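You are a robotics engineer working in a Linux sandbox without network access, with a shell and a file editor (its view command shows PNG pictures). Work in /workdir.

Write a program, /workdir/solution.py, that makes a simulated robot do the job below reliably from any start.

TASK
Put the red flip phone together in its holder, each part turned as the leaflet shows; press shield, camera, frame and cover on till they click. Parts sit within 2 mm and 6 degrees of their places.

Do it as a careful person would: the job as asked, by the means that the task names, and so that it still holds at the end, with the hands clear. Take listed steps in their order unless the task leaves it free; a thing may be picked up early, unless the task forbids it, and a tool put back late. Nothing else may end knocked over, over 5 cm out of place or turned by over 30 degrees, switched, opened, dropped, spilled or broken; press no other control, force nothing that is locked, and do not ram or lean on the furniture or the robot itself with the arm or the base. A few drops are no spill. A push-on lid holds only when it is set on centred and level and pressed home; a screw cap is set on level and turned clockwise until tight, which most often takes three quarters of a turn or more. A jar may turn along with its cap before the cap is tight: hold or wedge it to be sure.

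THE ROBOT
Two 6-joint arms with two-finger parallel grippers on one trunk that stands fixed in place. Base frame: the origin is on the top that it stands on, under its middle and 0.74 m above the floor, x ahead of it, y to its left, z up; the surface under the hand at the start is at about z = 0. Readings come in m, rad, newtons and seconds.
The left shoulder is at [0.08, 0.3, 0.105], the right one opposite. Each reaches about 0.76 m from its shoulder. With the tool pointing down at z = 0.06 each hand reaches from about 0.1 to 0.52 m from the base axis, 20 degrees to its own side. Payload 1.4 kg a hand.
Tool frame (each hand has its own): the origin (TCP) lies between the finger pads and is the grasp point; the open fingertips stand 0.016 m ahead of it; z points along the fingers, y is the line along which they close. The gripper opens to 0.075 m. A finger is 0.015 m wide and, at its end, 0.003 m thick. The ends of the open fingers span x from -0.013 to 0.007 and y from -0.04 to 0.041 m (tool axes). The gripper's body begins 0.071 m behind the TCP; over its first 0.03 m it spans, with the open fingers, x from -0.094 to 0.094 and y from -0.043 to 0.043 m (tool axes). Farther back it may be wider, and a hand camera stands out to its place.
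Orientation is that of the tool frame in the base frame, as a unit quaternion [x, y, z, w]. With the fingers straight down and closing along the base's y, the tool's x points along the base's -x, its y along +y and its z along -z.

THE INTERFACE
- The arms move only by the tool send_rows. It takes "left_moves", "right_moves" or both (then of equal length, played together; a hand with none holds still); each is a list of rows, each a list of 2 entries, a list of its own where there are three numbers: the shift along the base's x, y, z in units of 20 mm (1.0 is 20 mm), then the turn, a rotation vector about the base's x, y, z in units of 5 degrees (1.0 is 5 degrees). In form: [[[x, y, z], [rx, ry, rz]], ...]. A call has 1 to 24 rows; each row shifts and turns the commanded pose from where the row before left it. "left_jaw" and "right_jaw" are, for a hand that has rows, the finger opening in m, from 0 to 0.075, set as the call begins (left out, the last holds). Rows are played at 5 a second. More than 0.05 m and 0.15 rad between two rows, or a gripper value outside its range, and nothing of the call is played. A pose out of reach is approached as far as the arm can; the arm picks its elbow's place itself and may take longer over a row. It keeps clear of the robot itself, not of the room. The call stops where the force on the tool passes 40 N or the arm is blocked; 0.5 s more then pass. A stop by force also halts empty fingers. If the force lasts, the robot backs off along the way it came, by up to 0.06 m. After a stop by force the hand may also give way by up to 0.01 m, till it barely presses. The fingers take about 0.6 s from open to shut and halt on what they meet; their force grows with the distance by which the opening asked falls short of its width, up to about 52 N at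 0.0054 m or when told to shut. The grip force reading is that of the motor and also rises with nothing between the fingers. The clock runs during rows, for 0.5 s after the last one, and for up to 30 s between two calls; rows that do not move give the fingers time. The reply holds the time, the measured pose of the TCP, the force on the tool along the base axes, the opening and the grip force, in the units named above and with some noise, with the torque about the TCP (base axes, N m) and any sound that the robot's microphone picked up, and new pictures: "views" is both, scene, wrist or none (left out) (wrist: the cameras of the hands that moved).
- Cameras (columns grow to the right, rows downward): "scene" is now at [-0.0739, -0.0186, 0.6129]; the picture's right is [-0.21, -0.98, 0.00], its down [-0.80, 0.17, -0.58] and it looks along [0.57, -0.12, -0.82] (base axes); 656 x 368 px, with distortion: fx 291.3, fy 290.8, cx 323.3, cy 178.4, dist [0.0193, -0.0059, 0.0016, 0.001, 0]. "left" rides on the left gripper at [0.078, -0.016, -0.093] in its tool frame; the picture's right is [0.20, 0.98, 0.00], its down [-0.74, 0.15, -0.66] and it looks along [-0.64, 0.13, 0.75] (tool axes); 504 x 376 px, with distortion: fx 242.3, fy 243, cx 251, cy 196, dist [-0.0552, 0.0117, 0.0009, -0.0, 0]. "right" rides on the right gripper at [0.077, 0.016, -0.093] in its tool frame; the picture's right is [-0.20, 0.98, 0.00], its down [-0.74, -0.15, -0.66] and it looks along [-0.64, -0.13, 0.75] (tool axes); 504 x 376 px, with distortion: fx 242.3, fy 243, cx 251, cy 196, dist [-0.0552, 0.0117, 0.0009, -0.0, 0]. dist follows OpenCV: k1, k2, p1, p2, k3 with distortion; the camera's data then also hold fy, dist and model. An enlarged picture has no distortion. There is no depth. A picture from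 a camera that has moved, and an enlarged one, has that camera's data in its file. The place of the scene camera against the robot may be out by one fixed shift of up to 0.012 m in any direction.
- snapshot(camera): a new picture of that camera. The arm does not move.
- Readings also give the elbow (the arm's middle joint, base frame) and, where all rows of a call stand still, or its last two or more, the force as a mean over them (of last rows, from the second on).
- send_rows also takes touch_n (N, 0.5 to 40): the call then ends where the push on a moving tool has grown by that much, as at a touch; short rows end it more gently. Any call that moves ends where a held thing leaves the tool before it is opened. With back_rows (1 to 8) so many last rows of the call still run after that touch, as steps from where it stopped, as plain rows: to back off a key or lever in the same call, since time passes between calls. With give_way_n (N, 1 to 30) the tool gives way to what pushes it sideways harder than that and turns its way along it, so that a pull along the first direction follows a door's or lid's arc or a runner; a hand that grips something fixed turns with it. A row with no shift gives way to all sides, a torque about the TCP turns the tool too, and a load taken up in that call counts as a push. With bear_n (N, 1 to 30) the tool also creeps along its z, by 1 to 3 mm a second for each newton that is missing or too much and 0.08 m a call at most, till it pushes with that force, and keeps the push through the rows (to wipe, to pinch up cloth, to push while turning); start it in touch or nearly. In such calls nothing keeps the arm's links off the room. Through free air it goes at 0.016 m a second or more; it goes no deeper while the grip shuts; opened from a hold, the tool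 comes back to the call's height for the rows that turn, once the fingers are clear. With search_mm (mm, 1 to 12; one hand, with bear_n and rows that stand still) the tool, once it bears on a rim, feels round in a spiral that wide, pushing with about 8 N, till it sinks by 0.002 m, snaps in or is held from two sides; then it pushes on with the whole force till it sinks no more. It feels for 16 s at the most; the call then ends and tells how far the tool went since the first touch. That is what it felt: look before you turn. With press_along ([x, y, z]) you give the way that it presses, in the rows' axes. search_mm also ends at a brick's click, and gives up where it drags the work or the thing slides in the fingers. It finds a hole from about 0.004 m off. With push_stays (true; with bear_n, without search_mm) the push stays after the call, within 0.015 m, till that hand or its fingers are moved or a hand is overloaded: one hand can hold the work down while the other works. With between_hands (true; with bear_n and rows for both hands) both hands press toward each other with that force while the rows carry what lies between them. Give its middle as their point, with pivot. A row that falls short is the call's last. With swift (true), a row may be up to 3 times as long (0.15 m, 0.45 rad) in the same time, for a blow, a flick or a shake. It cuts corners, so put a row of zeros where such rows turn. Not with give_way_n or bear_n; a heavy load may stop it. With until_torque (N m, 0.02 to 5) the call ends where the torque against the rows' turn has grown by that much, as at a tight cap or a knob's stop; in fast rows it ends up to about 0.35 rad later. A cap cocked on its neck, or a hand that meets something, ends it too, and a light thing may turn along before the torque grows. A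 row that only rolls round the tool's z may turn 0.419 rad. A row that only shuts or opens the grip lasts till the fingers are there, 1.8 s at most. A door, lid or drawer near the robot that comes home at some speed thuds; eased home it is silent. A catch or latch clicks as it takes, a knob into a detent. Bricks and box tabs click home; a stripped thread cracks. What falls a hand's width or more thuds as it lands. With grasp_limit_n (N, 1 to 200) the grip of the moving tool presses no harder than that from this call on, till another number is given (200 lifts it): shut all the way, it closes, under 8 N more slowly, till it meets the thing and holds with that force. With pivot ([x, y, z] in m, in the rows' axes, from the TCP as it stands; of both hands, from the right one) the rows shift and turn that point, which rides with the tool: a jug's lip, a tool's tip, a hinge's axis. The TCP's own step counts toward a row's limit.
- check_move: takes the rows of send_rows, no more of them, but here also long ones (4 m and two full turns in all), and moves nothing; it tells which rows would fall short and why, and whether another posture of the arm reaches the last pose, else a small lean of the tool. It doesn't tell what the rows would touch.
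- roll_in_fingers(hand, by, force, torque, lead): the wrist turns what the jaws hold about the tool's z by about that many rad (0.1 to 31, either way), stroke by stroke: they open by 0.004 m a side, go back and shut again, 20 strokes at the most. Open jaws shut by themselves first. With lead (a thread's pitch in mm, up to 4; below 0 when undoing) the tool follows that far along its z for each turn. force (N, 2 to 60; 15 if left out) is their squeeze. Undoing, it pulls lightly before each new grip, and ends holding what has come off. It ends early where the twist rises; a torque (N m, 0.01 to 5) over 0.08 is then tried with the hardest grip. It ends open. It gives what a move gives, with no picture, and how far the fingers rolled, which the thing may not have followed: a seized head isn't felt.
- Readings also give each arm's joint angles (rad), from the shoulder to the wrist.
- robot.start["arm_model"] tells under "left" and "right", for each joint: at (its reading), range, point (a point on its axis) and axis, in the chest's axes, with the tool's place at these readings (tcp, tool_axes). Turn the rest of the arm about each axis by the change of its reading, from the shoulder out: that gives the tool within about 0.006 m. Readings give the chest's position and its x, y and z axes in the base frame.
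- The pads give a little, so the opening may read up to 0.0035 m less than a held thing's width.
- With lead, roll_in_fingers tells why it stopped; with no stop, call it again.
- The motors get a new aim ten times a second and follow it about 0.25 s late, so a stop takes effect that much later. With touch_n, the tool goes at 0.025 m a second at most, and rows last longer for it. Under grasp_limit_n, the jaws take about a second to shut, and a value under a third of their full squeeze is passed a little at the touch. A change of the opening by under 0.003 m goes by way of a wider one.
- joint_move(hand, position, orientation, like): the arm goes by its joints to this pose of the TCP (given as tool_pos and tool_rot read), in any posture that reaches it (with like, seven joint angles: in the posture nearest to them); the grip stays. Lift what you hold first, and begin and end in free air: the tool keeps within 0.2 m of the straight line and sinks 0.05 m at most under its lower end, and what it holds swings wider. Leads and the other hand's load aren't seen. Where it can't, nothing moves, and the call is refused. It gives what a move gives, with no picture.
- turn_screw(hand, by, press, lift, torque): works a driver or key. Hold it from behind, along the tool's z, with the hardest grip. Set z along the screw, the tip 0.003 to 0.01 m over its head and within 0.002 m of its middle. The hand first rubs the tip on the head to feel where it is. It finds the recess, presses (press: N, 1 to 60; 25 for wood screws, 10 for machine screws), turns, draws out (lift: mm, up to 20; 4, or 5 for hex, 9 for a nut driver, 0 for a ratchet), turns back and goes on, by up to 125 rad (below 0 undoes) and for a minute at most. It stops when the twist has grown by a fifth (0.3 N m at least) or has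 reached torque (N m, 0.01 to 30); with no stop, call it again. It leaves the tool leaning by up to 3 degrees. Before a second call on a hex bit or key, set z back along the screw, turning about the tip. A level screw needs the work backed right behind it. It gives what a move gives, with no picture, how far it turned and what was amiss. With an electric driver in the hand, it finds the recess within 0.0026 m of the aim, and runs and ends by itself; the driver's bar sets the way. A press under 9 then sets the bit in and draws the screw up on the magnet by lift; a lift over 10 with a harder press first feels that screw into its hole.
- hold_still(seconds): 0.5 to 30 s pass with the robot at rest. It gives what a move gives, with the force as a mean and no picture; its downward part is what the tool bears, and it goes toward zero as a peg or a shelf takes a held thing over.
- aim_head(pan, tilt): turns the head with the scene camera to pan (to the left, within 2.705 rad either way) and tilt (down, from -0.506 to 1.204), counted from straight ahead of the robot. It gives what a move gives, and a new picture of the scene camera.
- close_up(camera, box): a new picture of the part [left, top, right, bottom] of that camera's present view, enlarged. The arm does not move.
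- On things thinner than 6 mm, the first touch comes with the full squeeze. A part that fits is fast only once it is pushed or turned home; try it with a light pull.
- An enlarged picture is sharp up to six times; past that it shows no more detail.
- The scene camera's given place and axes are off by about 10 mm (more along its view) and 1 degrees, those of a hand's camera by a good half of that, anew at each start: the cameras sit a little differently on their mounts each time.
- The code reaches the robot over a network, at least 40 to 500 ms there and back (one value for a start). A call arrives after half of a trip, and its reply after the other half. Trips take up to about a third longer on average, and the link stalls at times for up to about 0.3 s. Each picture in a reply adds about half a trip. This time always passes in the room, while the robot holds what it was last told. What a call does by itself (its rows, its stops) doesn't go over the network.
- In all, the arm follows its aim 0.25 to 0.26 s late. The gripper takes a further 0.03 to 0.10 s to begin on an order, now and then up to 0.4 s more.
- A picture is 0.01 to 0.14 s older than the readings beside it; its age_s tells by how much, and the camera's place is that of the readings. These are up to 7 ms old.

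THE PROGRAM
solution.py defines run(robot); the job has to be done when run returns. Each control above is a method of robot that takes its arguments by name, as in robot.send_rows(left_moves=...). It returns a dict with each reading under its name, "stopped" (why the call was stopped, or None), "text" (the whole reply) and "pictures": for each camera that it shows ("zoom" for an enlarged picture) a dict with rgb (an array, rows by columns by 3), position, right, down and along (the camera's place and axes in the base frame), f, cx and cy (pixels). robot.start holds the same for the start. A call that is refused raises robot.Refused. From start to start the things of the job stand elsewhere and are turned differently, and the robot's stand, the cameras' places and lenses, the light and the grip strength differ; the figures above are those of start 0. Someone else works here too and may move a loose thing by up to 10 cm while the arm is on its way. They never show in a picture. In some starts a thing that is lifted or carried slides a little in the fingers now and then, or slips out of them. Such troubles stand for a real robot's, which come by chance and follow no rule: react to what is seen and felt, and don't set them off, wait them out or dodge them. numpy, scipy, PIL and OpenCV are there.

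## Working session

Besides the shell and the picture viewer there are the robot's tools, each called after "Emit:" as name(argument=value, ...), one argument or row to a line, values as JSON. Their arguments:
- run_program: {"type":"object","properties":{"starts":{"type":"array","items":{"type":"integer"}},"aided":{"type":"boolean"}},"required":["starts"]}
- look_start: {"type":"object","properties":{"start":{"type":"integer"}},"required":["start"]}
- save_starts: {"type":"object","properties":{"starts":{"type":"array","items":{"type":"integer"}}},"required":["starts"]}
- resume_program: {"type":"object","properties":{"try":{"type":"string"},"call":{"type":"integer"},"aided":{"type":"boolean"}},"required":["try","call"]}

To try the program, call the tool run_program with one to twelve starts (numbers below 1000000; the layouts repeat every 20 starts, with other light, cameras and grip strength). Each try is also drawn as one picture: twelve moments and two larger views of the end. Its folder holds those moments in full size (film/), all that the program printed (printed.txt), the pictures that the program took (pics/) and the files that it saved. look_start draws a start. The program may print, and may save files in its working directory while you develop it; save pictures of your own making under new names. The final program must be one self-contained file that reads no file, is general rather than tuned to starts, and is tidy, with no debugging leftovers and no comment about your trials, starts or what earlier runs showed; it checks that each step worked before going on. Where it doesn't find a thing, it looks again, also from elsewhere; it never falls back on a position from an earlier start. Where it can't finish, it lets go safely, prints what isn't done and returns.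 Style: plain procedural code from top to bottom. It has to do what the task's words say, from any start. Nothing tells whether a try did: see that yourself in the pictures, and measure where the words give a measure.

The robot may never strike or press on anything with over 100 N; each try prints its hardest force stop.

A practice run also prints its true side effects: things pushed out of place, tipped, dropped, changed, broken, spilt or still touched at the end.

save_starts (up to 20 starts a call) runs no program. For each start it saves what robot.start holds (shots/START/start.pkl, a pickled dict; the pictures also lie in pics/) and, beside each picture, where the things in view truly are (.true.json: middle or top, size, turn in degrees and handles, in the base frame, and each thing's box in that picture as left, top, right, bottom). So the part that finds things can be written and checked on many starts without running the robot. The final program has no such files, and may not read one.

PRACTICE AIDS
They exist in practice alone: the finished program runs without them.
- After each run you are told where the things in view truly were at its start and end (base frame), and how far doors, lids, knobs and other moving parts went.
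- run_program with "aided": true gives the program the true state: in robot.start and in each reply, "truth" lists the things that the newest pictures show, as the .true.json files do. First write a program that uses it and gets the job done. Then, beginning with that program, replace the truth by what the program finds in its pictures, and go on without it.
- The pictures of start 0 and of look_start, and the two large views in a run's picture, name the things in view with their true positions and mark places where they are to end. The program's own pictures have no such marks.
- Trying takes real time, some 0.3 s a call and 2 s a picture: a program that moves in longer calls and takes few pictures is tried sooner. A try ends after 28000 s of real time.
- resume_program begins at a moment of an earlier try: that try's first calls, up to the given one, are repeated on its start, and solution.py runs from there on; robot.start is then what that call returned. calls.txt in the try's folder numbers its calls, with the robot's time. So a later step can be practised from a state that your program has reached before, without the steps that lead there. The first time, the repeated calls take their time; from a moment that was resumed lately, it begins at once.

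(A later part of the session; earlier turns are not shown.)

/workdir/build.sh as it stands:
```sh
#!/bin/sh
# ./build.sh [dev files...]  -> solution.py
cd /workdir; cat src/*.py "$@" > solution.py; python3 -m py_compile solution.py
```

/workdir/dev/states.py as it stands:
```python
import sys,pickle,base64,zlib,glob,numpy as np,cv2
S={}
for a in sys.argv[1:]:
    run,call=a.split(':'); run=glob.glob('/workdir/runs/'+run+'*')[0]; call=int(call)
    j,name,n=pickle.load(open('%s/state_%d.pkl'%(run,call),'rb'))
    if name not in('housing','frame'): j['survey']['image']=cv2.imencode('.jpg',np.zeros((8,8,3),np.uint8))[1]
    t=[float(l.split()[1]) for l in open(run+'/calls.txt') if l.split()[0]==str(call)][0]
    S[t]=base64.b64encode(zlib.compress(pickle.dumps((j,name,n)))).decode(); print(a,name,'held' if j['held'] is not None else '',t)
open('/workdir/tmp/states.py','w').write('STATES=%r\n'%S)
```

```bash
cd /workdir && cat runs/020_start13/out.txt | cut -c1-170 | head -330
```

```text
17 rest 0.78 [315.00 270.00 0.00 | 0.00 0.00 6.00]
17 rest 0.77 [445.50 -208.50 0.00 | 0.00 0.00 0.00]
17 holder 0.79 [389.70 29.50 0.00 | 0.00 0.00 0.00]
24 rest 0.78 [315.00 270.00 0.00 | 0.00 0.00 6.00]
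24 rest 0.77 [445.50 -208.50 0.00 | 0.00 0.00 0.00]
24 lead 0.70 [297.56 -142.41 6.00 | 0.00 0.00 18.00]
26 alone 0.80 [291.89 -129.44 1.81 | 0.79 -2.35 20.54]
26 grasp right 0.00 [-3.00 0.00 3.50 | 0.00 -4.00 0.00]
26 pick 20.00 [-8.04 10.63 -31.76 | -0.62 1.33 2.77] Fz2 s0.80
28 pick 20.00 [0.25 2.09 -0.13 | 0.16 0.38 0.93] Fz1 s0.86
28 pick 0.00 [0.25 2.09 -20.13 | 0.16 0.38 0.93] Fz1 s0.86
30 pick 0.00 [-0.11 0.25 -1.51 | 0.31 0.34 0.63] Fz2 s0.97
32 pick 0.00 [-0.57 0.55 1.09 | 0.04 0.18 0.10] Fz3 s0.89
34 pick 0.00 [0.54 -0.40 -0.33 | 0.31 -0.17 -0.25] Fz1 s0.91
35 shut 51.70 [3.10 -0.56 -4.04 | 0.22 3.73 -0.26] Fz1 s0.91
37 held 0.83 [-4.23 -0.01 2.37 | -0.20 -3.62 0.29] 51.70
39 held 0.86 [-4.26 -0.01 2.43 | -0.23 -3.60 0.27] 51.70
40 set 2.00 [10.77 -13.30 43.99 | 1.54 -1.74 -0.57] 13.86 Fz-3 s0.76
42 held 0.85 [-4.27 -0.03 2.44 | -0.29 -3.57 0.24] 51.70
43 set 2.00 [3.62 0.38 12.39 | -1.37 0.58 -0.70] 3.94 Fz-1 s0.77
45 held 0.86 [-4.25 -0.05 2.44 | -0.36 -3.59 0.21] 51.70
46 set 2.00 [-0.86 -1.00 7.37 | -0.96 1.69 -0.63] 1.60 Fz0 s0.82
48 held 0.85 [-4.26 -0.03 2.43 | -0.29 -3.59 0.23] 51.70
49 set 2.00 [-0.17 -0.94 13.16 | -0.30 -0.47 -0.11] 1.04 Fz1 s0.89
51 held 0.86 [-4.28 -0.02 2.44 | -0.29 -3.59 0.23] 51.70
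52 set 2.00 [0.33 0.49 3.35 | 0.12 -0.35 0.01] 0.50 Fz0 s0.88
54 held 0.86 [-4.27 -0.04 2.43 | -0.34 -3.52 0.21] 51.70
55 set 2.00 [-0.17 -0.00 1.34 | -0.17 0.31 -0.17] 0.25 Fz-1 s0.87
64 result 0.88 [0.15 0.23 -0.01 | 0.02 0.17 -0.20] 0.42
64 == done housing wall 160 cpu 20 sim 93.2
68 on rest 0.97 [309.05 188.06 12.47 | 0.96 0.88 6.13] 1.00
68 grasp left 0.00 [-4.00 0.00 0.80 | 0.00 -4.00 0.00]
68 pick 10.70 [-12.38 -2.14 -32.35 | 1.02 0.72 0.17] Fz2 s1.00
70 pick 10.70 [-0.45 -3.04 0.16 | -0.83 0.47 -0.14] Fz1 s0.95
70 pick 0.00 [-0.45 -3.04 -10.54 | -0.83 0.47 -0.14] Fz1 s0.95
72 pick 0.00 [-0.60 0.26 -0.63 | -0.34 0.20 -0.00] Fz3 s0.92
73 shut 41.20 [3.31 0.31 -1.68 | -0.32 4.23 0.01] Fz-0 s0.92
75 held 0.89 [-3.39 0.14 1.23 | 0.38 -3.88 -0.21] 41.20
77 held 0.91 [-3.14 0.19 0.87 | 0.29 -4.15 -0.21] 41.20
78 set 7.43 [13.62 -2.24 37.77 | -0.32 0.12 0.20] 13.70 Fz-2 s0.80
80 held 1.00 [-3.20 0.17 0.93 | 0.33 -4.02 -0.14] 41.20
81 set 7.39 [-2.06 3.25 12.28 | 0.90 0.70 0.01] 3.26 Fz0 s0.75
83 held 1.00 [-3.19 0.18 0.92 | 0.30 -4.01 -0.16] 41.20
84 set 7.39 [0.49 -0.29 14.15 | -0.27 -0.07 -0.01] 0.49 Fz2 s0.76
86 held 1.00 [-3.07 0.20 0.76 | 0.22 -4.13 -0.22] 41.20
87 set 7.52 [0.91 -0.20 6.89 | 0.16 0.04 -0.18] 0.98 Fz2 s0.78
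89 held 1.00 [-3.05 0.21 0.72 | 0.21 -4.15 -0.22] 41.20
90 set 7.55 [0.18 -0.64 6.66 | 0.06 0.15 -0.06] 0.67 Fz1 s0.76
92 held 1.00 [-3.06 0.21 0.74 | 0.23 -4.14 -0.21] 41.20
93 set 7.54 [-0.61 -0.05 7.80 | 0.04 -0.07 0.12] 0.66 Fz2 s0.78
95 held 1.00 [-3.11 0.20 0.81 | 0.29 -4.10 -0.19] 41.20
96 set 7.49 [0.44 0.45 7.96 | -0.10 -0.15 0.21] 0.56 Fz2 s0.76
98 held 1.00 [-3.06 0.21 0.74 | 0.23 -4.15 -0.22] 41.20
99 set 7.55 [-0.14 0.17 5.96 | 0.03 0.14 0.03] 0.18 Fz1 s0.79
107 result 0.98 [0.06 0.28 0.13 | -0.31 -0.21 0.07] 0.32
107 == done key mat wall 241 cpu 25 sim 146.1
109 on rest 0.93 [300.36 267.40 12.41 | 0.97 0.27 6.14] 0.87
109 grasp left 0.00 [-4.00 0.00 -1.30 | 0.00 -4.00 0.00]
109 pick 10.00 [-14.93 -2.17 -37.74 | 1.20 0.06 -0.97] Fz0 s0.87
111 pick 10.00 [0.48 -2.33 1.63 | -0.24 0.30 0.35] Fz0 s0.80
111 pick 0.00 [0.48 -2.33 -8.37 | -0.24 0.30 0.35] Fz0 s0.80
113 pick 0.00 [1.44 0.21 -0.47 | -0.40 0.33 0.31] Fz2 s0.79
114 shut 45.40 [5.50 0.08 0.42 | -0.35 4.37 0.32] Fz0 s0.79
116 held 0.79 [-4.25 0.24 -0.81 | 0.17 -4.31 -0.06] 45.40
118 held 0.71 [-4.16 0.23 -0.97 | 0.24 -4.50 -0.11] 45.40
119 set 2.57 [0.46 -2.66 35.18 | -0.95 1.23 -0.22] 2.86 Fz-2 s0.72
121 held 0.70 [-4.07 0.23 -1.10 | 0.53 -4.52 -0.05] 45.40
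122 set 2.81 [-2.10 4.58 12.16 | 1.09 -0.05 -0.40] 4.93 Fz0 s0.69
124 held 0.69 [-4.01 0.31 -1.22 | 0.18 -4.67 -0.19] 45.40
125 set 2.80 [-0.90 -0.07 12.42 | 1.18 0.32 -0.01] 0.90 Fz1 s0.75
127 held 0.66 [-4.00 0.27 -1.32 | 0.59 -4.83 -0.07] 45.40
128 set 3.06 [0.11 -1.03 5.73 | -0.57 -0.29 0.07] 1.09 Fz2 s0.72
130 held 0.74 [-4.27 0.28 -0.91 | 0.23 -4.76 -0.17] 45.40
131 set 2.51 [-0.83 0.56 2.95 | -0.33 0.13 0.25] 0.93 Fz9 s0.73
133 held 0.75 [-4.14 0.29 -1.03 | 0.69 -4.38 -0.08] 45.40
134 set 2.80 [0.50 0.56 3.21 | -0.63 -0.24 -0.05] 0.61 Fz7 s0.72
136 held 0.68 [-4.03 0.26 -1.31 | -0.43 -4.92 -0.32] 45.40
137 set 2.97 [0.75 -0.53 3.33 | 0.79 0.02 0.32] 0.88 Fz6 s0.73
139 held 0.71 [-4.11 0.30 -1.09 | 0.72 -4.44 -0.13] 45.40
140 set 2.88 [0.48 0.26 3.20 | -0.80 0.13 -0.11] 0.53 Fz7 s0.71
148 result 0.75 [-0.16 -0.31 -0.03 | -1.40 0.15 0.01] 0.32
148 == done board wall 317 cpu 28 sim 195.7
152 on rest 0.98 [429.76 -94.13 13.87 | -1.57 0.23 1.48] 0.93
152 grasp right 0.00 [-4.50 0.00 0.40 | 0.00 -8.00 0.00]
152 pick 10.00 [-18.25 11.98 -33.58 | -2.36 -1.75 0.59] Fz-0 s0.93
154 pick 10.00 [3.23 3.35 2.15 | 0.28 -0.98 0.73] Fz1 s0.86
156 pick 10.00 [-0.99 -0.93 -2.70 | 0.22 0.09 0.63] Fz1 s0.82
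156 pick 0.00 [-0.99 -0.93 -12.70 | 0.22 0.09 0.63] Fz1 s0.82
158 pick 0.00 [-0.59 -0.17 0.93 | -0.03 0.23 0.26] Fz2 s0.81
160 pick 0.00 [-0.52 -0.81 -0.01 | -0.30 0.04 0.29] Fz2 s0.80
161 shut 22.30 [3.87 -0.77 -0.95 | -0.28 8.05 0.31] Fz2 s0.80
163 held 0.75 [-2.95 0.22 0.56 | 0.17 -8.63 2.28] 22.30
165 held 0.81 [-2.78 0.21 0.40 | -0.14 -8.94 2.29] 22.30
166 set 1.40 [-0.65 -0.64 33.12 | -1.10 0.14 1.11] 0.88 Fz1 s0.77
168 held 0.75 [-2.77 0.19 0.34 | -0.50 -9.06 1.80] 22.30
169 set 1.40 [-1.15 -3.28 8.63 | -0.01 1.21 -0.46] 3.36 Fz1 s0.80
171 held 0.84 [-2.58 0.14 0.15 | -0.76 -9.16 1.81] 22.30
172 set 1.40 [-0.55 0.54 12.03 | 0.47 0.30 -0.20] 0.59 Fz2 s0.77
174 held 0.75 [-1.57 -0.06 -0.54 | -0.87 -8.25 1.28] 22.30
175 set 1.40 [-0.51 0.01 1.21 | 0.06 -0.80 0.34] 0.58 Fz2 s0.75
177 held 0.68 [-1.31 -0.10 -0.79 | -0.98 -7.72 1.17] 22.30
178 set 1.40 [-0.76 0.23 1.70 | 0.57 -0.69 0.38] 0.84 Fz1 s0.74
180 held 0.79 [-2.31 0.07 -0.10 | -1.16 -8.59 1.75] 22.30
181 set 1.40 [0.33 0.19 2.27 | 0.51 0.51 -0.36] 0.40 Fz2 s0.71
183 held 0.77 [-1.71 -0.02 -0.43 | -1.36 -8.07 1.04] 22.30
184 set 1.40 [-0.35 -0.19 0.90 | 0.29 -0.33 0.62] 0.47 Fz4 s0.69
192 result 0.81 [0.07 0.39 1.10 | 0.22 1.68 3.60] 1.01
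193 touch 0.00 [6.04 -4.86 -13.76 | -3.88 -11.70 -2.05] Fz0 s0.82
195 touch 1.00 [-1.49 0.80 -4.34 | -1.03 -0.47 0.73] Fz1 s0.68
197 touch 2.00 [0.18 0.01 -1.89 | -0.29 -0.29 0.48] Fz1 s0.69
199 touch 3.00 [0.31 -0.48 -0.27 | -0.19 -0.15 -0.02] Fz2 s0.69
202    ! send_rows ['heard: snap']
202 nudge 0.00 [-0.89 -5.06 0.00 | 0.00 0.00 0.00] Fz4 s0.69
203 slid 0.00 [1.23 -1.44 0.13 | 0.59 -0.47 -0.04] Fz4 s0.69
210 result 0.51 [0.27 -0.07 -0.41 | -0.58 2.84 2.85] 0.86
210 == done shield wall 423 cpu 36 sim 280.4
213 on rest 1.00 [430.39 -143.10 14.38 | -1.56 0.11 1.58] 1.00
213 grasp right 0.00 [-3.50 0.00 1.50 | 0.00 -8.00 0.00]
213 pick 13.00 [-13.88 12.68 -28.09 | -2.07 -2.84 2.78] Fz2 s1.00
215 pick 13.00 [0.87 -0.11 0.26 | 0.15 0.33 -0.42] Fz1 s0.93
215 pick 0.00 [0.87 -0.11 -12.74 | 0.15 0.33 -0.42] Fz1 s0.93
217 pick 0.00 [-0.84 -1.47 -3.21 | -0.24 0.07 -0.15] Fz3 s0.94
219 pick 0.00 [-1.12 -0.04 -0.03 | -0.13 0.16 0.05] Fz3 s0.90
220 shut 10.10 [2.14 -0.01 -1.85 | -0.12 8.17 0.06] Fz-1 s0.90
222 held 1.00 [-6.83 1.03 0.98 | 0.07 -7.94 -0.93] 10.10
224 held 1.00 [-6.57 0.92 0.72 | 0.11 -7.78 -0.41] 10.10
225 set 2.00 [0.02 1.11 31.24 | -0.80 -0.25 -0.01] 1.11 Fz-1 s0.71
227 held 0.98 [-6.37 0.87 0.54 | 0.12 -7.66 -0.47] 10.10
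228 set 2.00 [-0.09 -2.86 10.11 | -1.44 0.51 -1.24] 2.99 Fz2 s0.71
230 held 0.98 [-6.33 0.81 0.47 | 0.14 -7.58 -0.17] 10.10
231 set 2.00 [-0.99 -0.07 11.08 | -0.64 0.52 -0.04] 0.99 Fz2 s0.71
233 held 0.77 [-6.30 0.82 0.45 | 0.13 -7.52 -0.27] 10.10
234 set 2.00 [1.09 -0.13 3.20 | -0.45 -0.34 -0.07] 1.10 Fz2 s0.71
236 held 1.00 [-6.30 0.81 0.45 | 0.13 -7.48 -0.20] 10.10
237 set 2.00 [-2.13 -1.73 1.10 | -0.54 0.29 -0.23] 2.15 Fz1 s0.71
239 held 0.73 [-6.25 0.81 0.41 | 0.13 -7.41 -0.35] 10.10
240 set 2.00 [1.04 0.70 1.31 | 0.12 -0.25 -0.02] 1.04 Fz2 s0.71
242 held 0.88 [-6.17 0.76 0.33 | 0.14 -7.37 -0.06] 10.10
243 set 2.00 [-0.79 0.82 1.34 | -0.05 -0.12 -0.08] 0.83 Fz-0 s0.71
245 held 1.00 [-6.25 0.74 0.41 | 0.16 -7.43 0.37] 10.10
246 set 2.00 [-1.14 -2.41 1.32 | -0.33 0.28 -0.77] 2.48 Fz5 s0.72
248 held 0.77 [-6.21 0.75 0.36 | 0.15 -7.38 0.12] 10.10
249 set 2.00 [1.54 2.22 -0.04 | 0.33 -0.12 -0.08] 2.22 Fz1 s0.72
251 held 0.73 [-6.18 0.74 0.33 | 0.14 -7.34 0.09] 10.10
252 set 2.00 [0.88 0.90 1.32 | -0.26 -0.27 0.14] 0.91 Fz3 s0.70
254 held 0.89 [-6.21 0.73 0.36 | 0.14 -7.32 0.21] 10.10
255 set 2.00 [-1.12 -1.73 1.27 | 0.15 0.25 0.12] 1.74 Fz4 s0.71
257 held 0.73 [-6.19 0.71 0.34 | 0.15 -7.29 0.33] 10.10
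258 set 2.00 [0.83 0.91 1.23 | 0.24 -0.22 -0.01] 0.91 Fz3 s0.71
260 held 0.77 [-6.03 1.22 0.26 | -0.11 -7.20 -4.64] 10.10
261 set 2.00 [0.21 1.23 2.75 | 0.28 -0.32 5.01] 1.73 Fz0 s0.70
263 held 0.93 [-5.53 1.27 -0.18 | -0.22 -7.13 -7.03] 10.10
264 set 2.20 [-0.50 -0.61 1.85 | -0.12 -0.14 2.77] 0.88 Fz6 s0.68
266 held 1.00 [-5.92 0.76 0.09 | 0.02 -7.26 -1.01] 10.10
267 set 2.00 [-1.93 -0.70 1.28 | -0.05 0.23 -6.18] 2.55 Fz7 s0.68
269 held 0.95 [-5.77 0.60 -0.07 | 0.08 -7.26 0.38] 10.10
270 set 2.07 [1.23 0.47 8.56 | 0.86 0.35 -1.76] 1.40 Fz1 s0.71
272 held 0.73 [-5.79 0.59 -0.07 | 0.07 -7.26 0.45] 10.10
273 set 2.07 [0.08 -0.61 1.88 | -0.58 0.13 -0.24] 0.63 Fz1 s0.71
281 result 0.85 [-2.87 0.57 1.55 | -2.50 5.89 -0.47] 2.93
282 touch 0.00 [4.06 -4.39 -10.01 | -4.06 -11.59 -1.59] Fz1 s0.85
284 touch 1.00 [-0.66 0.48 -7.17 | -2.28 0.76 0.05] Fz2 s0.76
286 touch 2.00 [0.61 0.88 1.78 | -0.09 0.02 0.23] Fz3 s0.77
288 touch 3.00 [0.70 0.26 -1.38 | 0.07 -0.00 0.08] Fz1 s0.77
290 touch 4.00 [-0.09 0.28 -1.02 | -0.00 -0.05 0.24] Fz2 s0.77
293 nudge 0.00 [8.87 -6.57 0.00 | 0.00 0.00 0.00] Fz6 s0.77
294 slid 0.00 [9.66 -4.87 2.13 | 0.12 -0.58 0.02] Fz-0 s0.77
301 result 0.62 [-2.31 -0.22 0.16 | -2.68 2.04 -1.06] 2.41
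302 touch 0.00 [2.13 -4.55 -13.80 | -4.38 -11.32 -2.18] Fz1 s0.62
304 touch 1.00 [2.22 0.85 -0.97 | -0.68 -0.52 0.85] Fz1 s0.72
306 touch 2.00 [0.09 -0.31 -2.59 | -0.60 -0.14 0.44] Fz1 s0.68
308 touch 3.00 [-1.23 0.08 -1.68 | -0.45 0.14 0.30] Fz3 s0.69
310 touch 4.00 [1.28 0.84 0.87 | 0.19 0.04 0.06] Fz2 s0.71
312 touch 5.00 [-0.14 -0.77 -1.44 | -0.22 0.13 -0.16] Fz1 s0.73
313    ! send_rows ['heard: snap']
314 PRINT camera: the fingertips do not get onto the camera
321 result 0.95 [-0.47 -0.27 0.23 | -1.60 1.42 -2.19] 0.68
321 == done camera wall 652 cpu 48 sim 427.6
323 on rest 1.00 [431.12 -189.61 13.33 | -1.38 -0.11 1.67] 1.00
323 grasp right 0.00 [-4.00 0.00 -1.30 | 0.00 -4.00 0.00]
323 pick 7.80 [-9.89 12.66 -31.86 | -1.56 -1.06 2.85] Fz-3 s1.00
325 pick 7.80 [-2.67 -1.52 -5.25 | -0.43 0.31 0.05] Fz2 s0.98
327 pick 7.80 [0.72 -0.81 -0.47 | -0.04 0.04 -0.13] Fz2 s0.97
327 pick 0.00 [0.72 -0.81 -8.27 | -0.04 0.04 -0.13] Fz2 s0.97
329 pick 0.00 [-0.25 -0.85 0.05 | -0.28 -0.01 0.12] Fz2 s0.95
330 shut 14.70 [3.81 -0.82 1.09 | -0.28 4.00 0.13] Fz0 s0.95
332 held 0.97 [-3.69 0.36 -1.87 | 0.11 -3.51 1.58] 14.70
334 held 0.99 [-3.76 0.40 -1.86 | -0.05 -3.17 1.57] 14.70
335 set 3.97 [2.49 -1.34 35.84 | -0.57 -0.58 0.54] 2.57 Fz-3 s0.73
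337 held 0.97 [-3.87 0.40 -1.71 | -0.25 -3.04 1.39] 14.70
338 set 3.85 [0.37 -3.11 12.75 | -1.12 0.09 -0.36] 3.19 Fz-0 s0.71
340 held 0.97 [-3.91 0.39 -1.67 | -0.41 -2.98 1.29] 14.70
341 set 3.83 [-0.08 1.46 13.71 | -0.33 -0.21 -0.02] 1.46 Fz2 s0.72
343 held 0.97 [-3.82 0.35 -1.89 | -0.56 -2.52 1.17] 14.50
344 set 4.06 [-0.58 -1.98 3.24 | -0.25 -0.29 -0.23] 2.03 Fz3 s0.73
346 held 0.98 [-4.01 0.40 -1.57 | -0.71 -2.72 1.11] 14.70
347 set 3.76 [0.39 1.69 3.75 | 0.27 -0.34 0.06] 1.70 Fz2 s0.72
349 held 0.97 [-3.99 0.37 -1.60 | -0.82 -2.74 1.04] 14.70
350 set 3.80 [0.06 -0.87 2.99 | 0.28 0.23 -0.01] 0.87 Fz0 s0.74
352 held 0.90 [-3.94 0.35 -1.67 | -0.93 -2.66 0.96] 14.70
353 set 3.90 [-1.01 -0.47 2.97 | -0.32 -0.51 0.07] 1.02 Fz8 s0.73
355 held 0.97 [-3.85 0.30 -1.86 | -1.04 -2.36 0.87] 14.70
356 set 4.10 [-0.01 -0.01 3.03 | -0.07 -0.41 -0.34] 0.08 Fz1 s0.73
364 result 1.00 [0.19 -1.30 1.03 | -6.93 1.03 -0.76] 1.53
365 touch 0.00 [5.37 -4.47 -18.46 | 0.29 -16.12 -1.35] Fz0 s1.00
367 touch 1.00 [0.71 0.44 -3.74 | -1.34 -0.16 0.23] Fz2 s0.82
369 touch 2.00 [-0.52 0.21 -2.95 | -0.37 0.12 0.08] Fz2 s0.84
371 touch 3.00 [-0.38 0.54 0.37 | -0.10 0.25 0.21] Fz2 s0.84
374 nudge 0.00 [-2.49 7.30 0.00 | 0.00 0.00 0.00] Fz5 s0.84
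375 slid 0.00 [-0.67 1.22 -0.29 | -1.10 -0.47 0.57] Fz4 s0.84
382 result 1.00 [0.20 0.14 0.14 | -0.51 0.88 0.21] 0.23
382 == done sim wall 794 cpu 55 sim 508.1
391 rest 0.83 [315.16 271.51 0.00 | 0.00 0.00 6.00]
391 rest 0.91 [445.50 -208.50 0.00 | 0.00 0.00 0.00]
391 lead 0.83 [226.22 40.54 6.00 | 0.00 0.00 -73.50]
393 alone 0.21 [192.96 73.55 2.03 | 3.92 2.88 -72.85]
393 lead 0.42 [309.42 358.51 6.00 | 0.00 0.00 6.00]
402 rest 0.60 [313.82 269.86 0.00 | 0.00 0.00 6.00]
402 rest 0.61 [445.50 -208.50 0.00 | 0.00 0.00 0.00]
402 lead 0.83 [188.17 121.75 6.00 | 0.00 0.00 -73.50]
405 alone 0.75 [180.16 116.74 1.61 | 0.15 -0.05 -73.16]
405 grasp left 0.00 [2.00 0.00 2.00 | 0.00 -4.00 0.00]
405 pick 16.00 [-3.39 -5.30 -36.88 | -0.36 -0.06 -0.97] Fz0 s0.75
407 pick 16.00 [-4.24 -1.92 -0.37 | -0.73 0.45 -0.08] Fz2 s0.72
409 pick 16.00 [-0.91 0.25 0.68 | -0.18 0.36 0.31] Fz2 s0.73
409 pick 0.00 [-0.91 0.25 -15.32 | -0.18 0.36 0.31] Fz2 s0.73
411 pick 0.00 [-0.16 -1.62 0.47 | 0.26 0.33 0.27] Fz1 s0.64
412 shut 51.20 [-0.61 -0.63 -1.48 | -0.23 4.34 0.28] Fz0 s0.64
414 held 0.67 [2.32 0.14 2.24 | -0.29 -4.08 -0.17] 51.20
416 held 0.66 [2.33 0.18 2.25 | 0.25 -4.36 -0.12] 51.20
417 set 1.50 [-0.39 0.17 31.05 | -0.93 1.00 -0.22] 0.50 Fz0 s0.76
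419 held 0.64 [2.72 0.27 1.86 | 0.46 -4.37 -0.22] 51.00
420 set 1.50 [0.49 1.13 12.65 | -0.10 0.38 -0.30] 1.41 Fz1 s0.71
422 held 0.62 [2.36 0.18 2.15 | 0.49 -4.41 -0.05] 51.00
423 set 1.50 [-0.25 0.38 0.47 | 0.88 -0.88 -0.08] 0.46 Fz3 s0.76
432 result 0.71 [0.35 0.49 0.78 | 0.58 -0.03 0.82] 1.25
433 touch 0.00 [28.78 7.81 -13.75 | -0.70 -15.61 1.14] Fz2 s0.71
436 touch 1.00 [3.18 -3.94 -16.10 | -3.14 -2.51 1.05] Fz1 s0.90
437    ! send_rows ['heard: snap']
438 touch 2.00 [0.72 -2.18 -5.05 | 0.85 -0.24 -0.08] Fz11 s0.57
440 touch 3.00 [-2.67 1.40 -3.57 | 0.66 0.92 0.51] Fz18 s0.57
442 touch 4.00 [-2.79 2.01 -3.11 | 0.56 1.22 -0.22] Fz23 s0.61
444 touch 5.00 [-4.88 2.41 1.89 | 2.78 3.11 -1.14] Fz25 s0.69
446 PRINT frame: the fingertips do not get onto the frame
454 result 0.70 [-0.73 -0.13 -0.41 | 0.57 -0.27 0.64] 1.03
454 == done frame wall 931 cpu 78 sim 619.8
457 on rest 0.99 [432.51 -242.91 14.44 | -2.84 -0.24 1.28] 1.00
457 grasp right 0.00 [-2.50 0.00 0.80 | 0.00 -12.00 0.00]
457 pick 11.00 [-10.32 9.54 -25.25 | -3.23 -2.37 0.62] Fz2 s1.00
459 pick 11.00 [-3.18 0.78 -4.24 | 0.15 -0.11 0.83] Fz2 s0.99
459 pick 0.00 [-3.18 0.78 -15.24 | 0.15 -0.11 0.83] Fz2 s0.99
461 pick 0.00 [-0.38 -0.83 -1.85 | -0.51 0.09 0.69] Fz2 s0.99
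463 pick 0.00 [-0.09 0.11 0.61 | 0.10 0.01 0.06] Fz3 s0.98
464 shut 18.90 [2.32 0.12 -0.69 | 0.10 12.00 0.05] Fz-0 s0.98
466 held 0.54 [-7.66 0.40 0.39 | 0.25 -11.97 1.93] 18.90
468 held 0.53 [-7.71 0.41 0.52 | 0.40 -11.99 1.92] 18.90
469 set 4.10 [0.01 1.14 27.93 | -2.13 -0.14 0.64] 1.14 Fz-3 s0.72
471 held 0.50 [-7.81 0.43 0.62 | 0.55 -12.07 1.90] 18.90
472 set 4.10 [-2.01 -3.03 7.46 | -0.50 0.33 -0.59] 3.03 Fz1 s0.62
474 held 0.50 [-7.86 0.46 0.65 | 0.68 -12.06 1.89] 18.90
475 set 4.10 [1.54 0.09 12.26 | -0.98 0.33 -0.34] 1.54 Fz2 s0.69
477 held 0.50 [-7.89 0.48 0.68 | 0.83 -12.05 1.87] 18.90
478 set 4.10 [0.47 0.33 4.04 | -0.32 0.10 -0.34] 0.47 Fz-0 s0.71
480 held 0.51 [-7.88 0.49 0.66 | 0.98 -11.96 1.85] 18.90
481 set 4.10 [0.13 1.43 6.57 | -0.05 -0.35 -0.09] 1.43 Fz1 s0.70
483 held 0.53 [-7.90 0.50 0.71 | 1.13 -11.97 1.83] 18.90
484 set 4.10 [-0.88 -0.98 3.69 | -0.33 0.43 0.03] 0.98 Fz3 s0.68
486 held 0.53 [-7.91 0.48 0.71 | 1.28 -11.95 1.82] 18.90
487 set 4.10 [0.60 0.27 3.75 | -0.21 -0.04 0.09] 0.60 Fz6 s0.69
489 held 0.50 [-7.88 0.48 0.68 | 1.42 -11.89 1.80] 18.90
490 set 4.10 [0.07 -0.21 3.88 | -0.30 -0.13 -0.16] 0.21 Fz6 s0.70
498 result 0.87 [-4.91 0.02 2.72 | -0.13 16.49 -0.00] 4.91
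499 touch 0.00 [0.85 -5.63 -10.05 | -4.04 -11.23 -1.77] Fz-2 s0.87
501 touch 1.00 [1.33 3.12 -0.62 | -0.52 -0.85 0.72] Fz-0 s0.65
503 touch 2.00 [0.37 -0.52 -1.66 | -0.41 0.07 0.42] Fz1 s0.67
505 touch 3.00 [1.29 0.46 1.02 | 0.23 -0.11 -0.07] Fz2 s0.64
507 touch 4.00 [-0.66 0.25 0.32 | -0.12 0.11 -0.04] Fz2 s0.66
511 nudge 0.00 [10.91 -0.20 0.00 | 0.00 0.00 0.00] Fz5 s0.66
512 slid 0.00 [12.32 3.46 0.35 | 0.58 -0.80 0.08] Fz-1 s0.66
519 result 0.87 [-4.85 0.03 2.74 | -0.06 16.53 -0.00] 4.85
520 touch 0.00 [1.67 -5.61 -9.98 | -3.95 -11.36 -1.52] Fz-2 s0.87
522 touch 1.00 [-0.16 2.50 -0.33 | -0.41 -0.43 0.40] Fz0 s0.67
524 touch 2.00 [0.61 -1.73 -5.08 | -0.64 0.39 0.06] Fz1 s0.67
526 touch 3.00 [-0.55 0.49 1.58 | -0.21 0.06 0.25] Fz4 s0.64
528 touch 4.00 [-0.41 -0.52 -2.18 | -0.09 0.16 0.10] Fz2 s0.67
530 touch 5.00 [1.08 1.71 1.15 | 0.16 -0.23 0.06] Fz5 s0.65
532 PRINT ringer: the fingertips do not get onto the ringer
539 result 0.87 [-4.86 0.02 2.70 | -0.03 16.41 -0.00] 4.86
540 touch 0.00 [0.44 -5.53 -9.94 | -4.33 -11.21 -1.96] Fz-2 s0.87
542 touch 1.00 [2.55 1.91 -1.70 | -1.24 -0.60 0.75] Fz2 s0.55
544 touch 2.00 [-0.65 0.16 1.35 | 0.77 -0.54 0.32] Fz2 s0.70
546 touch 3.00 [-0.73 -0.62 0.30 | 0.16 0.10 -0.10] Fz2 s0.67
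549 nudge 0.00 [10.86 -0.26 0.00 | 0.00 0.00 0.00] Fz5 s0.67
550 slid 0.00 [12.53 2.33 1.65 | 0.48 -0.82 -0.04] Fz-1 s0.67
557 result 0.86 [-4.77 0.02 2.68 | -0.04 16.43 -0.00] 4.77
558 touch 0.00 [3.06 -4.91 -8.15 | -3.62 -11.45 -1.63] Fz-2 s0.86
560 touch 1.00 [-2.75 -0.40 -4.71 | -0.84 0.12 0.22] Fz2 s0.67
562 touch 2.00 [1.54 1.37 0.86 | -0.36 -0.05 0.05] Fz2 s0.66
564 touch 3.00 [0.26 -0.37 1.17 | 0.11 0.07 0.23] Fz1 s0.67
568 nudge 0.00 [10.77 -0.30 0.00 | 0.00 0.00 0.00] Fz5 s0.67
569 slid 0.00 [14.06 4.20 0.26 | 0.70 -0.93 0.10] Fz-2 s0.67
576 result 0.87 [-4.64 0.09 2.51 | 0.12 16.23 -0.00] 4.64
577 touch 0.00 [0.70 -6.38 -10.24 | -6.29 -8.87 -2.51] Fz-1 s0.87
580 touch 1.00 [4.22 3.74 -0.13 | -0.55 -0.49 0.63] Fz2 s0.58
582 touch 2.00 [-1.74 -1.01 -0.14 | -0.03 -0.35 0.37] Fz2 s0.69
584 touch 3.00 [-0.03 0.75 1.13 | 0.18 -0.30 0.29] Fz1 s0.65
587 nudge 0.00 [10.64 -1.22 0.00 | 0.00 0.00 0.00] Fz5 s0.65
588 slid 0.00 [12.42 1.83 2.35 | 0.46 -0.80 0.07] Fz-1 s0.65
595 result 0.87 [-4.69 0.09 2.60 | 0.05 16.29 -0.00] 4.69
596 touch 0.00 [0.81 -6.85 -10.57 | -6.10 -9.35 -2.20] Fz-3 s0.87
599 touch 1.00 [2.98 1.57 -1.56 | -0.69 -0.17 0.80] Fz2 s0.60
601 touch 2.00 [-0.11 0.86 0.46 | 0.09 -0.27 0.28] Fz1 s0.63
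605 nudge 0.00 [10.69 -1.13 0.00 | 0.00 0.00 0.00] Fz8 s0.63
606 slid 0.00 [13.89 0.80 0.24 | 0.34 -0.69 0.16] Fz-2 s0.63
613 result 0.50 [-2.26 -0.32 -0.65 | 0.01 14.59 0.00] 2.26
614 touch 0.00 [4.70 -5.53 -13.01 | -5.70 -9.29 -2.10] Fz-3 s0.50
616 touch 1.00 [-0.29 -0.13 -1.97 | -0.46 -0.04 0.71] Fz0 s0.66
618 touch 2.00 [-1.39 0.08 -0.95 | -0.40 0.14 0.62] Fz2 s0.65
620 touch 3.00 [0.74 1.44 -1.55 | -0.24 0.33 0.26] Fz4 s0.67
622 touch 4.00 [-1.28 -1.74 -2.43 | -0.44 0.21 -0.02] Fz2 s0.68
624 touch 5.00 [3.09 2.24 -2.09 | 0.20 -0.26 -0.29] Fz6 s0.66
626 PRINT ringer: the fingertips do not get onto the ringer
633 result 0.87 [-4.51 0.11 2.38 | 0.17 16.01 -0.00] 4.51
634 touch 0.00 [2.90 -3.22 -7.92 | -5.48 -10.34 -2.22] Fz1 s0.87
636 touch 1.00 [-1.08 -1.03 -3.53 | -0.74 0.62 0.41] Fz1 s0.68
638 touch 2.00 [0.62 -0.23 -0.73 | -0.32 0.17 0.46] Fz1 s0.64
641 nudge 0.00 [10.51 -1.45 0.00 | 0.00 0.00 0.00] Fz4 s0.64
642 slid 0.00 [14.55 0.93 1.85 | 0.48 -0.92 -0.05] Fz-2 s0.64
649 result 0.46 [-1.73 -0.58 -1.43 | -0.18 14.35 0.00] 1.73
650 touch 0.00 [3.93 -7.78 -12.22 | -5.65 -9.41 -2.08] Fz1 s0.46
```

```bash
cd /workdir && python3 dev/states.py 020_start9:453 020_start9:519 020_start9:269 && ./build.sh dev/rec.py tmp/states.py dev/e13.py && ls -la solution.py; sed -n 1,400p runs/020_start9/out.txt | cut -c1-150 | awk '$1>=440'
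```

```text
020_start9:453 ringer held 670.3
020_start9:519 battery held 753.2
020_start9:269 camera held 413.6
-rw-r--r-- 1 agent agent 75814 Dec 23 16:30 solution.py
442 result 0.62 [0.04 0.15 -0.45 | 0.02 -0.35 -0.06] 0.20
442 == done frame wall 940 cpu 68 sim 650.8
444 on rest 0.87 [433.52 -289.12 13.27 | -1.10 -0.97 -13.87] 0.94
444 grasp right 0.00 [-2.50 0.00 0.80 | 0.00 -4.00 0.00]
444 pick 11.00 [-20.88 19.17 -29.02 | -1.48 -1.22 -2.50] Fz-0 s0.94
446 pick 11.00 [3.11 -6.78 -1.85 | -1.62 -0.03 -1.33] Fz1 s1.00
448 pick 11.00 [-0.63 0.66 -3.25 | -0.07 0.57 0.42] Fz2 s0.99
448 pick 0.00 [-0.63 0.66 -14.25 | -0.07 0.57 0.42] Fz2 s0.99
450 pick 0.00 [-0.12 -0.29 0.47 | -0.23 0.24 0.37] Fz2 s0.99
451 shut 18.90 [2.43 -0.30 -0.51 | -0.27 4.17 0.38] Fz2 s0.99
453 held 1.00 [-1.28 0.03 0.51 | 0.19 -4.22 -0.37] 18.90
455 held 1.00 [-1.28 0.04 0.55 | 0.13 -4.23 -0.37] 18.90
456 set 4.10 [-2.45 -2.56 29.35 | -1.69 -0.96 0.70] 2.56 Fz-2 s0.73
458 held 0.95 [-1.26 0.03 0.51 | 0.09 -4.19 -0.37] 18.90
459 set 4.10 [2.33 -1.08 14.61 | -0.06 0.01 -0.58] 2.33 Fz2 s0.71
461 held 0.92 [-1.65 0.08 0.76 | 0.24 -4.68 -0.38] 18.90
462 set 4.10 [-2.12 -2.38 3.31 | -0.90 1.14 -0.40] 2.38 Fz7 s0.68
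464 held 0.92 [-1.68 0.10 0.81 | 0.39 -4.96 -0.39] 18.90
465 set 4.10 [1.85 0.84 3.29 | -0.05 0.25 -0.49] 1.85 Fz6 s0.70
467 held 0.92 [-1.67 0.10 0.79 | 0.51 -5.21 -0.39] 18.90
468 set 4.10 [-1.89 0.82 3.24 | -0.27 0.58 -0.34] 1.89 Fz9 s0.71
470 held 0.92 [-1.52 0.09 0.62 | 0.60 -5.26 -0.39] 18.90
471 set 4.10 [2.17 -0.38 3.46 | -0.07 -0.07 -0.21] 2.17 Fz8 s0.72
473 held 0.92 [-1.52 0.09 0.61 | 0.67 -5.43 -0.40] 18.90
474 set 4.10 [-3.02 -1.59 3.48 | -0.64 0.54 0.04] 3.02 Fz7 s0.69
476 held 0.92 [-1.49 0.09 0.58 | 0.72 -5.56 -0.40] 18.90
477 set 4.10 [1.94 1.24 7.54 | -0.09 0.30 -0.09] 1.94 Fz0 s0.71
479 held 0.92 [-1.44 0.08 0.52 | 0.75 -5.65 -0.40] 18.90
480 set 4.10 [-1.11 -0.19 3.91 | -0.03 0.33 -0.03] 1.11 Fz0 s0.70
482 held 0.92 [-1.40 0.08 0.47 | 0.78 -5.72 -0.40] 18.90
483 set 4.10 [1.57 0.84 6.66 | 0.35 -0.21 0.06] 1.57 Fz1 s0.71
485 held 0.92 [-1.36 0.07 0.43 | 0.80 -5.77 -0.40] 18.90
486 set 4.10 [-0.45 -1.24 3.69 | -0.04 0.28 0.03] 1.24 Fz7 s0.71
488 held 0.92 [-1.43 0.09 0.50 | 0.80 -5.95 -0.40] 18.90
489 set 4.10 [-1.14 -0.77 3.62 | -0.42 0.20 0.26] 1.14 Fz6 s0.70
491 held 0.92 [-1.42 0.08 0.49 | 0.80 -6.06 -0.40] 18.90
492 set 4.10 [-0.80 0.19 3.69 | 0.22 0.16 -0.09] 0.80 Fz7 s0.70
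494 held 0.92 [-1.39 0.08 0.46 | 0.81 -6.13 -0.40] 18.90
495 set 4.10 [0.93 1.11 3.61 | -0.24 0.00 0.02] 1.11 Fz6 s0.69
497 held 0.92 [-1.36 0.08 0.43 | 0.81 -6.18 -0.40] 18.90
498 set 4.10 [0.10 -0.01 3.65 | 0.11 0.06 -0.10] 0.10 Fz7 s0.70
506 result 0.78 [-0.55 -0.22 0.50 | -0.32 1.10 -0.00] 0.55
506 == done ringer wall 1078 cpu 73 sim 732.1
508 on rest 0.81 [422.86 -350.14 12.77 | -2.66 -1.56 -14.02] 0.87
508 grasp right 0.00 [-4.00 0.00 2.20 | 0.00 -4.00 0.00]
508 pick 12.70 [-16.37 15.75 -25.85 | -3.01 -2.20 -2.30] Fz0 s0.87
510 pick 12.70 [-0.98 -3.42 -0.78 | -0.92 0.58 -0.93] Fz3 s0.90
512 pick 12.70 [-0.17 -0.30 -1.26 | 0.09 0.29 -0.10] Fz1 s0.96
512 pick 0.00 [-0.17 -0.30 -13.96 | 0.09 0.29 -0.10] Fz1 s0.96
514 pick 0.00 [-1.09 -1.54 -0.25 | 0.01 0.22 0.06] Fz2 s0.97
516 pick 0.00 [0.57 0.04 0.07 | 0.05 -0.03 0.33] Fz1 s0.97
517 shut 33.30 [4.38 0.20 -2.44 | 0.06 3.98 0.33] Fz-0 s0.97
519 held 0.97 [-4.36 0.03 1.61 | 0.66 -4.06 -0.04] 33.30
521 held 0.97 [-4.20 -0.04 1.35 | 0.89 -4.01 -0.01] 33.30
522 set 6.00 [1.58 2.48 31.96 | -2.33 -1.44 0.63] 2.78 Fz-2 s0.78
524 held 0.90 [-4.07 -0.05 1.25 | 0.92 -4.12 0.03] 33.30
525 set 6.00 [-1.02 -0.60 8.25 | -0.50 -0.06 -0.86] 1.28 Fz1 s0.77
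527 held 0.94 [-4.06 -0.04 1.25 | 0.91 -4.14 0.02] 33.30
528 set 6.00 [0.49 0.11 7.42 | -0.14 -0.01 -0.65] 0.69 Fz1 s0.72
530 held 0.99 [-4.12 -0.05 1.24 | 0.86 -4.14 -0.03] 33.30
531 set 6.00 [-1.78 -2.11 6.13 | -0.26 0.45 -0.13] 2.17 Fz8 s0.76
533 held 0.93 [-4.14 -0.02 1.22 | 0.72 -4.78 0.05] 33.30
534 set 6.00 [1.71 2.33 5.85 | 0.51 0.26 -0.05] 2.36 Fz7 s0.67
536 held 0.99 [-4.20 -0.03 1.13 | 0.77 -5.36 0.04] 33.30
537 set 6.00 [-1.21 -0.88 5.63 | -0.24 0.89 0.36] 1.32 Fz6 s0.74
539 held 0.99 [-4.15 -0.05 1.02 | 0.82 -5.63 0.04] 33.30
540 set 6.00 [-0.01 -0.47 5.21 | -0.08 0.55 -0.01] 0.47 Fz6 s0.76
548 result 0.76 [0.38 0.16 -0.99 | -0.18 -1.46 0.16] 0.44
548 == done battery wall 1159 cpu 76 sim 787.5
551 on rest 1.00 [298.32 293.43 12.61 | 1.03 -0.52 25.49] 1.00
551 grasp left 0.00 [-4.00 0.00 0.80 | 0.00 -8.00 0.00]
551 pick 11.00 [-6.92 6.48 -30.92 | 1.41 -1.04 0.19] Fz1 s1.00
553 pick 11.00 [-1.65 -0.09 -1.10 | -0.67 -0.06 -0.33] Fz2 s0.98
553 pick 0.00 [-1.65 -0.09 -12.10 | -0.67 -0.06 -0.33] Fz2 s0.98
555 pick 0.00 [0.37 -0.15 0.20 | -0.62 -0.19 -0.07] Fz2 s0.88
556 shut 51.50 [4.14 -0.30 -1.19 | -0.64 8.10 -0.03] Fz-1 s0.88
558 held 0.87 [-4.92 0.06 -0.58 | -0.43 -7.95 0.15] 51.50
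559    ! send_rows ['stopped in row 11 (left hand): the held thing left the tool; the commanded pose is now the measured one']
559 PRINT cover: stopped in row 11 (left hand): the held thing left the tool; the commanded pose is now the measured one
563 on rest 0.64 [392.23 121.11 6.79 | 10.38 0.05 10.14] 0.86
563 grasp left 0.00 [-4.00 0.00 0.80 | 0.00 -20.00 0.00]
563 pick 11.00 [6.70 2.58 -38.92 | 12.05 -11.16 3.08] Fz-1 s0.86
565 pick 11.00 [-3.65 5.35 -0.26 | 2.61 0.96 0.29] Fz2 s0.75
567 pick 11.00 [2.60 -0.19 1.27 | 0.62 1.55 0.48] Fz2 s0.84
567 pick 0.00 [2.60 -0.19 -9.73 | 0.62 1.55 0.48] Fz2 s0.84
569 pick 0.00 [-0.61 1.36 -2.24 | 0.17 0.05 0.23] Fz8 s0.82
571 pick 0.00 [0.69 0.07 -1.92 | 0.11 -0.17 0.20] Fz12 s0.84
573 pick 0.00 [-0.63 0.41 -2.09 | 0.04 0.04 0.10] Fz13 s0.83
575 pick 0.00 [-1.36 -0.49 -1.85 | 0.06 0.32 0.20] Fz17 s0.81
577 pick 0.00 [0.36 2.29 -2.21 | 0.30 0.38 -0.01] Fz19 s0.83
579 pick 0.00 [-0.19 -0.57 -1.55 | 0.30 0.67 -0.30] Fz24 s0.81
581 pick 0.00 [-0.54 -0.58 -1.84 | -0.05 -0.12 0.18] Fz25 s0.85
583 pick 0.00 [-0.54 -0.57 -1.74 | 0.11 -0.03 0.19] Fz26 s0.84
585 pick 0.00 [-2.85 -0.97 -1.54 | -0.38 -0.21 -0.27] Fz28 s0.76
587 PRINT cover: the fingers do not get round the cover
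592 on rest 0.67 [393.03 109.20 10.50 | -0.06 -1.04 10.02] 0.80
592 grasp left 0.00 [-4.00 0.00 0.80 | 0.00 -26.00 0.00]
592 pick 11.00 [8.71 -12.42 -34.46 | 0.38 -1.95 0.54] Fz-1 s0.80
594 pick 11.00 [-2.51 6.88 -8.75 | -1.02 0.73 -0.16] Fz2 s0.73
596 pick 11.00 [2.40 2.54 1.70 | 0.46 1.48 0.41] Fz2 s0.79
596 pick 0.00 [2.40 2.54 -9.30 | 0.46 1.48 0.41] Fz2 s0.79
598 pick 0.00 [0.90 0.90 -2.10 | 0.04 0.07 0.52] Fz10 s0.79
600 pick 0.00 [-0.59 0.83 -2.08 | 0.16 0.15 0.05] Fz13 s0.80
602 pick 0.00 [0.34 -0.58 -1.85 | -0.05 0.14 0.41] Fz13 s0.80
604 pick 0.00 [0.12 0.44 -1.82 | 0.28 0.27 -0.05] Fz19 s0.77
606 pick 0.00 [-0.73 0.70 -1.84 | 0.27 0.19 -0.23] Fz23 s0.77
608 pick 0.00 [-0.86 0.77 -2.06 | -0.12 0.49 -0.00] Fz23 s0.80
610 pick 0.00 [-0.93 0.78 -1.95 | 0.15 0.51 0.24] Fz26 s0.79
612 pick 0.00 [0.31 1.07 -2.15 | -0.06 0.69 0.24] Fz27 s0.75
614 pick 0.00 [-1.01 0.73 -1.94 | 0.08 0.00 0.07] Fz27 s0.77
616 PRINT cover: the fingers do not get round the cover
621 on rest 0.69 [393.65 108.68 11.12 | -0.78 -2.12 10.02] 0.80
621 grasp left 0.00 [-4.00 0.00 0.80 | 0.00 -26.00 0.00]
621 pick 11.00 [5.50 -15.51 -34.57 | -0.41 -1.43 -0.45] Fz1 s0.80
623 pick 11.00 [-1.68 5.45 -7.09 | -1.28 1.17 -0.25] Fz3 s0.69
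625 pick 11.00 [1.40 2.32 0.96 | 0.06 1.10 0.39] Fz3 s0.77
625 pick 0.00 [1.40 2.32 -10.04 | 0.06 1.10 0.39] Fz3 s0.77
627 pick 0.00 [1.55 0.72 -2.35 | -0.19 0.32 0.30] Fz7 s0.79
629 pick 0.00 [-0.09 1.02 -2.19 | 0.04 -0.02 0.11] Fz10 s0.77
631 pick 0.00 [0.04 1.16 -1.93 | 0.34 0.49 0.29] Fz15 s0.73
633 pick 0.00 [0.52 -0.77 -1.72 | 0.01 -0.25 0.06] Fz18 s0.82
635 pick 0.00 [-0.12 1.25 -2.10 | 0.13 0.36 -0.10] Fz20 s0.80
637 pick 0.00 [-3.40 0.30 -1.93 | 0.16 0.68 -0.08] Fz24 s0.75
639 pick 0.00 [-3.28 0.33 -2.10 | -0.18 1.33 -0.23] Fz23 s0.78
641 pick 0.00 [-1.81 0.66 -2.01 | 0.15 1.20 -0.56] Fz25 s0.77
643 pick 0.00 [-2.00 0.66 -2.00 | 0.22 1.01 -0.25] Fz26 s0.76
645 PRINT cover: the fingers do not get round the cover
650 on rest 0.69 [394.06 109.05 10.91 | -0.78 -2.70 10.02] 0.80
650 grasp left 0.00 [-4.00 0.00 0.80 | 0.00 -26.00 0.00]
650 pick 11.00 [5.21 -13.39 -33.39 | -0.26 -1.95 0.02] Fz1 s0.80
652 pick 11.00 [-3.18 6.83 -9.06 | -1.37 1.34 -0.15] Fz3 s0.67
654 pick 11.00 [2.57 1.87 0.46 | 0.38 1.27 0.45] Fz1 s0.75
654 pick 0.00 [2.57 1.87 -10.54 | 0.38 1.27 0.45] Fz1 s0.75
656 pick 0.00 [-0.85 2.10 -2.58 | 0.11 0.22 -0.01] Fz8 s0.75
658 pick 0.00 [-0.20 0.47 -1.99 | 0.19 0.36 0.26] Fz15 s0.80
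660 pick 0.00 [0.01 0.60 -2.02 | 0.19 0.01 -0.06] Fz17 s0.79
662 pick 0.00 [-1.85 1.58 -2.04 | 0.41 0.57 -0.09] Fz20 s0.73
664 pick 0.00 [0.32 -0.12 -1.80 | -0.02 0.49 -0.06] Fz23 s0.77
666 pick 0.00 [0.18 -0.09 -1.91 | -0.07 0.24 0.32] Fz25 s0.77
668 pick 0.00 [0.21 -0.11 -1.60 | 0.30 0.34 0.11] Fz25 s0.78
670 pick 0.00 [0.08 -0.15 -1.87 | -0.15 -0.12 0.16] Fz27 s0.75
672 pick 0.00 [0.22 -0.08 -1.69 | 0.15 0.33 0.13] Fz27 s0.79
674 PRINT cover: the fingers do not get round the cover
679 on rest 0.70 [394.07 109.25 11.16 | -0.84 -2.33 10.06] 0.80
679 grasp left 0.00 [-4.00 0.00 0.80 | 0.00 -26.00 0.00]
679 pick 11.00 [4.68 -13.52 -33.76 | -0.66 -1.28 -0.25] Fz-0 s0.80
681 pick 11.00 [-3.11 6.26 -9.08 | -1.29 0.84 -0.50] Fz2 s0.71
683 pick 11.00 [3.55 1.24 2.36 | 0.36 1.28 0.43] Fz0 s0.79
685 pick 11.00 [-0.77 0.07 -0.97 | 0.21 0.45 0.41] Fz1 s0.82
685 pick 0.00 [-0.77 0.07 -11.97 | 0.21 0.45 0.41] Fz1 s0.82
687 pick 0.00 [-0.20 2.93 -2.64 | 0.23 0.19 0.10] Fz11 s0.78
689 pick 0.00 [-0.06 -0.46 -2.05 | -0.12 -0.04 0.38] Fz15 s0.81
691 pick 0.00 [-0.99 0.15 -1.99 | 0.10 0.29 -0.09] Fz15 s0.79
693 pick 0.00 [0.30 0.12 -1.79 | 0.18 0.24 -0.22] Fz20 s0.76
695 pick 0.00 [-1.18 -0.17 -1.83 | 0.02 0.44 0.10] Fz22 s0.77
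697 pick 0.00 [-0.99 -0.06 -1.96 | -0.16 0.38 -0.15] Fz25 s0.77
699 pick 0.00 [-1.14 -0.04 -2.06 | -0.25 0.61 0.16] Fz26 s0.77
701 pick 0.00 [0.21 0.24 -1.72 | 0.30 1.06 -0.01] Fz27 s0.77
703 pick 0.00 [-1.23 -0.09 -1.91 | -0.09 0.02 0.01] Fz26 s0.77
705 PRINT cover: the fingers do not get round the cover
```

Emit:
resume_program(
  try="020_start9",
  call=453,
)

```text
start 9: the program ran to its end; ended at 870 s after 128 calls; force stops 0; side effects: fp speaker is still touched; picture: runs/022_start9/film.png
truly, at the start (base frame, m): flip phone housing middle [0.228, -0.077, 0.007], turned -72.0 degrees; key mat middle [0.368, 0.145, 0.015], turned -64.0 degrees; circuit board middle [0.332, 0.217, 0.015], turned -64.0 degrees; sim card middle [0.434, -0.24, 0.013], turned -100.0 degrees; ringer middle [0.425, -0.289, 0.015], turned -100.0 degrees; flat battery middle [0.414, -0.347, 0.016], turned -100.0 degrees; shield can middle [0.451, -0.148, 0.014], turned -100.0 degrees; camera module middle [0.442, -0.195, 0.016], turned -100.0 degrees; middle frame middle [0.249, -0.214, 0.005], turned -104.0 degrees; battery cover middle [0.295, 0.292, 0.015], turned -64.0 degrees; narrow parts rest middle [0.432, -0.25, 0.007], turned -100.0 degrees; wide parts rest middle [0.332, 0.217, 0.007], turned -64.0 degrees; case hood middle [0.41, 0.515, 0.04], turned -90.0 degrees; leaflet middle [0.617, -0.047, 0.133], turned -90.0 degrees; contact plate middle [0.35, 0.635, 0.007], turned -90.0 degrees
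truly, at the end (base frame, m): flip phone housing middle [0.373, -0.02, 0.017], turned -90.0 degrees; key mat middle [0.357, -0.02, 0.02], turned -90.0 degrees; circuit board middle [0.37, -0.02, 0.024], turned -90.0 degrees; sim card middle [0.339, -0.02, 0.023], turned -91.0 degrees; ringer middle [0.407, -0.01, 0.04], turned -89.0 degrees; camera module middle [0.41, -0.033, 0.026], turned -88.0 degrees; middle frame middle [0.37, -0.02, 0.026], turned -90.0 degrees; battery cover middle [0.295, 0.292, 0.015], turned -64.0 degrees; wide parts rest middle [0.332, 0.217, 0.007], turned -64.0 degrees; leaflet middle [0.617, -0.047, 0.133], turned -90.0 degrees; case hood middle [0.41, 0.515, 0.04], turned -90.0 degrees; narrow parts rest middle [0.432, -0.25, 0.007], turned -100.0 degrees; contact plate middle [0.35, 0.635, 0.007], turned -90.0 degrees; usb board middle [0.46, 0.625, 0.02], turned -90.0 degrees; board rest middle [0.46, 0.625, 0.007], turned -90.0 degrees
```

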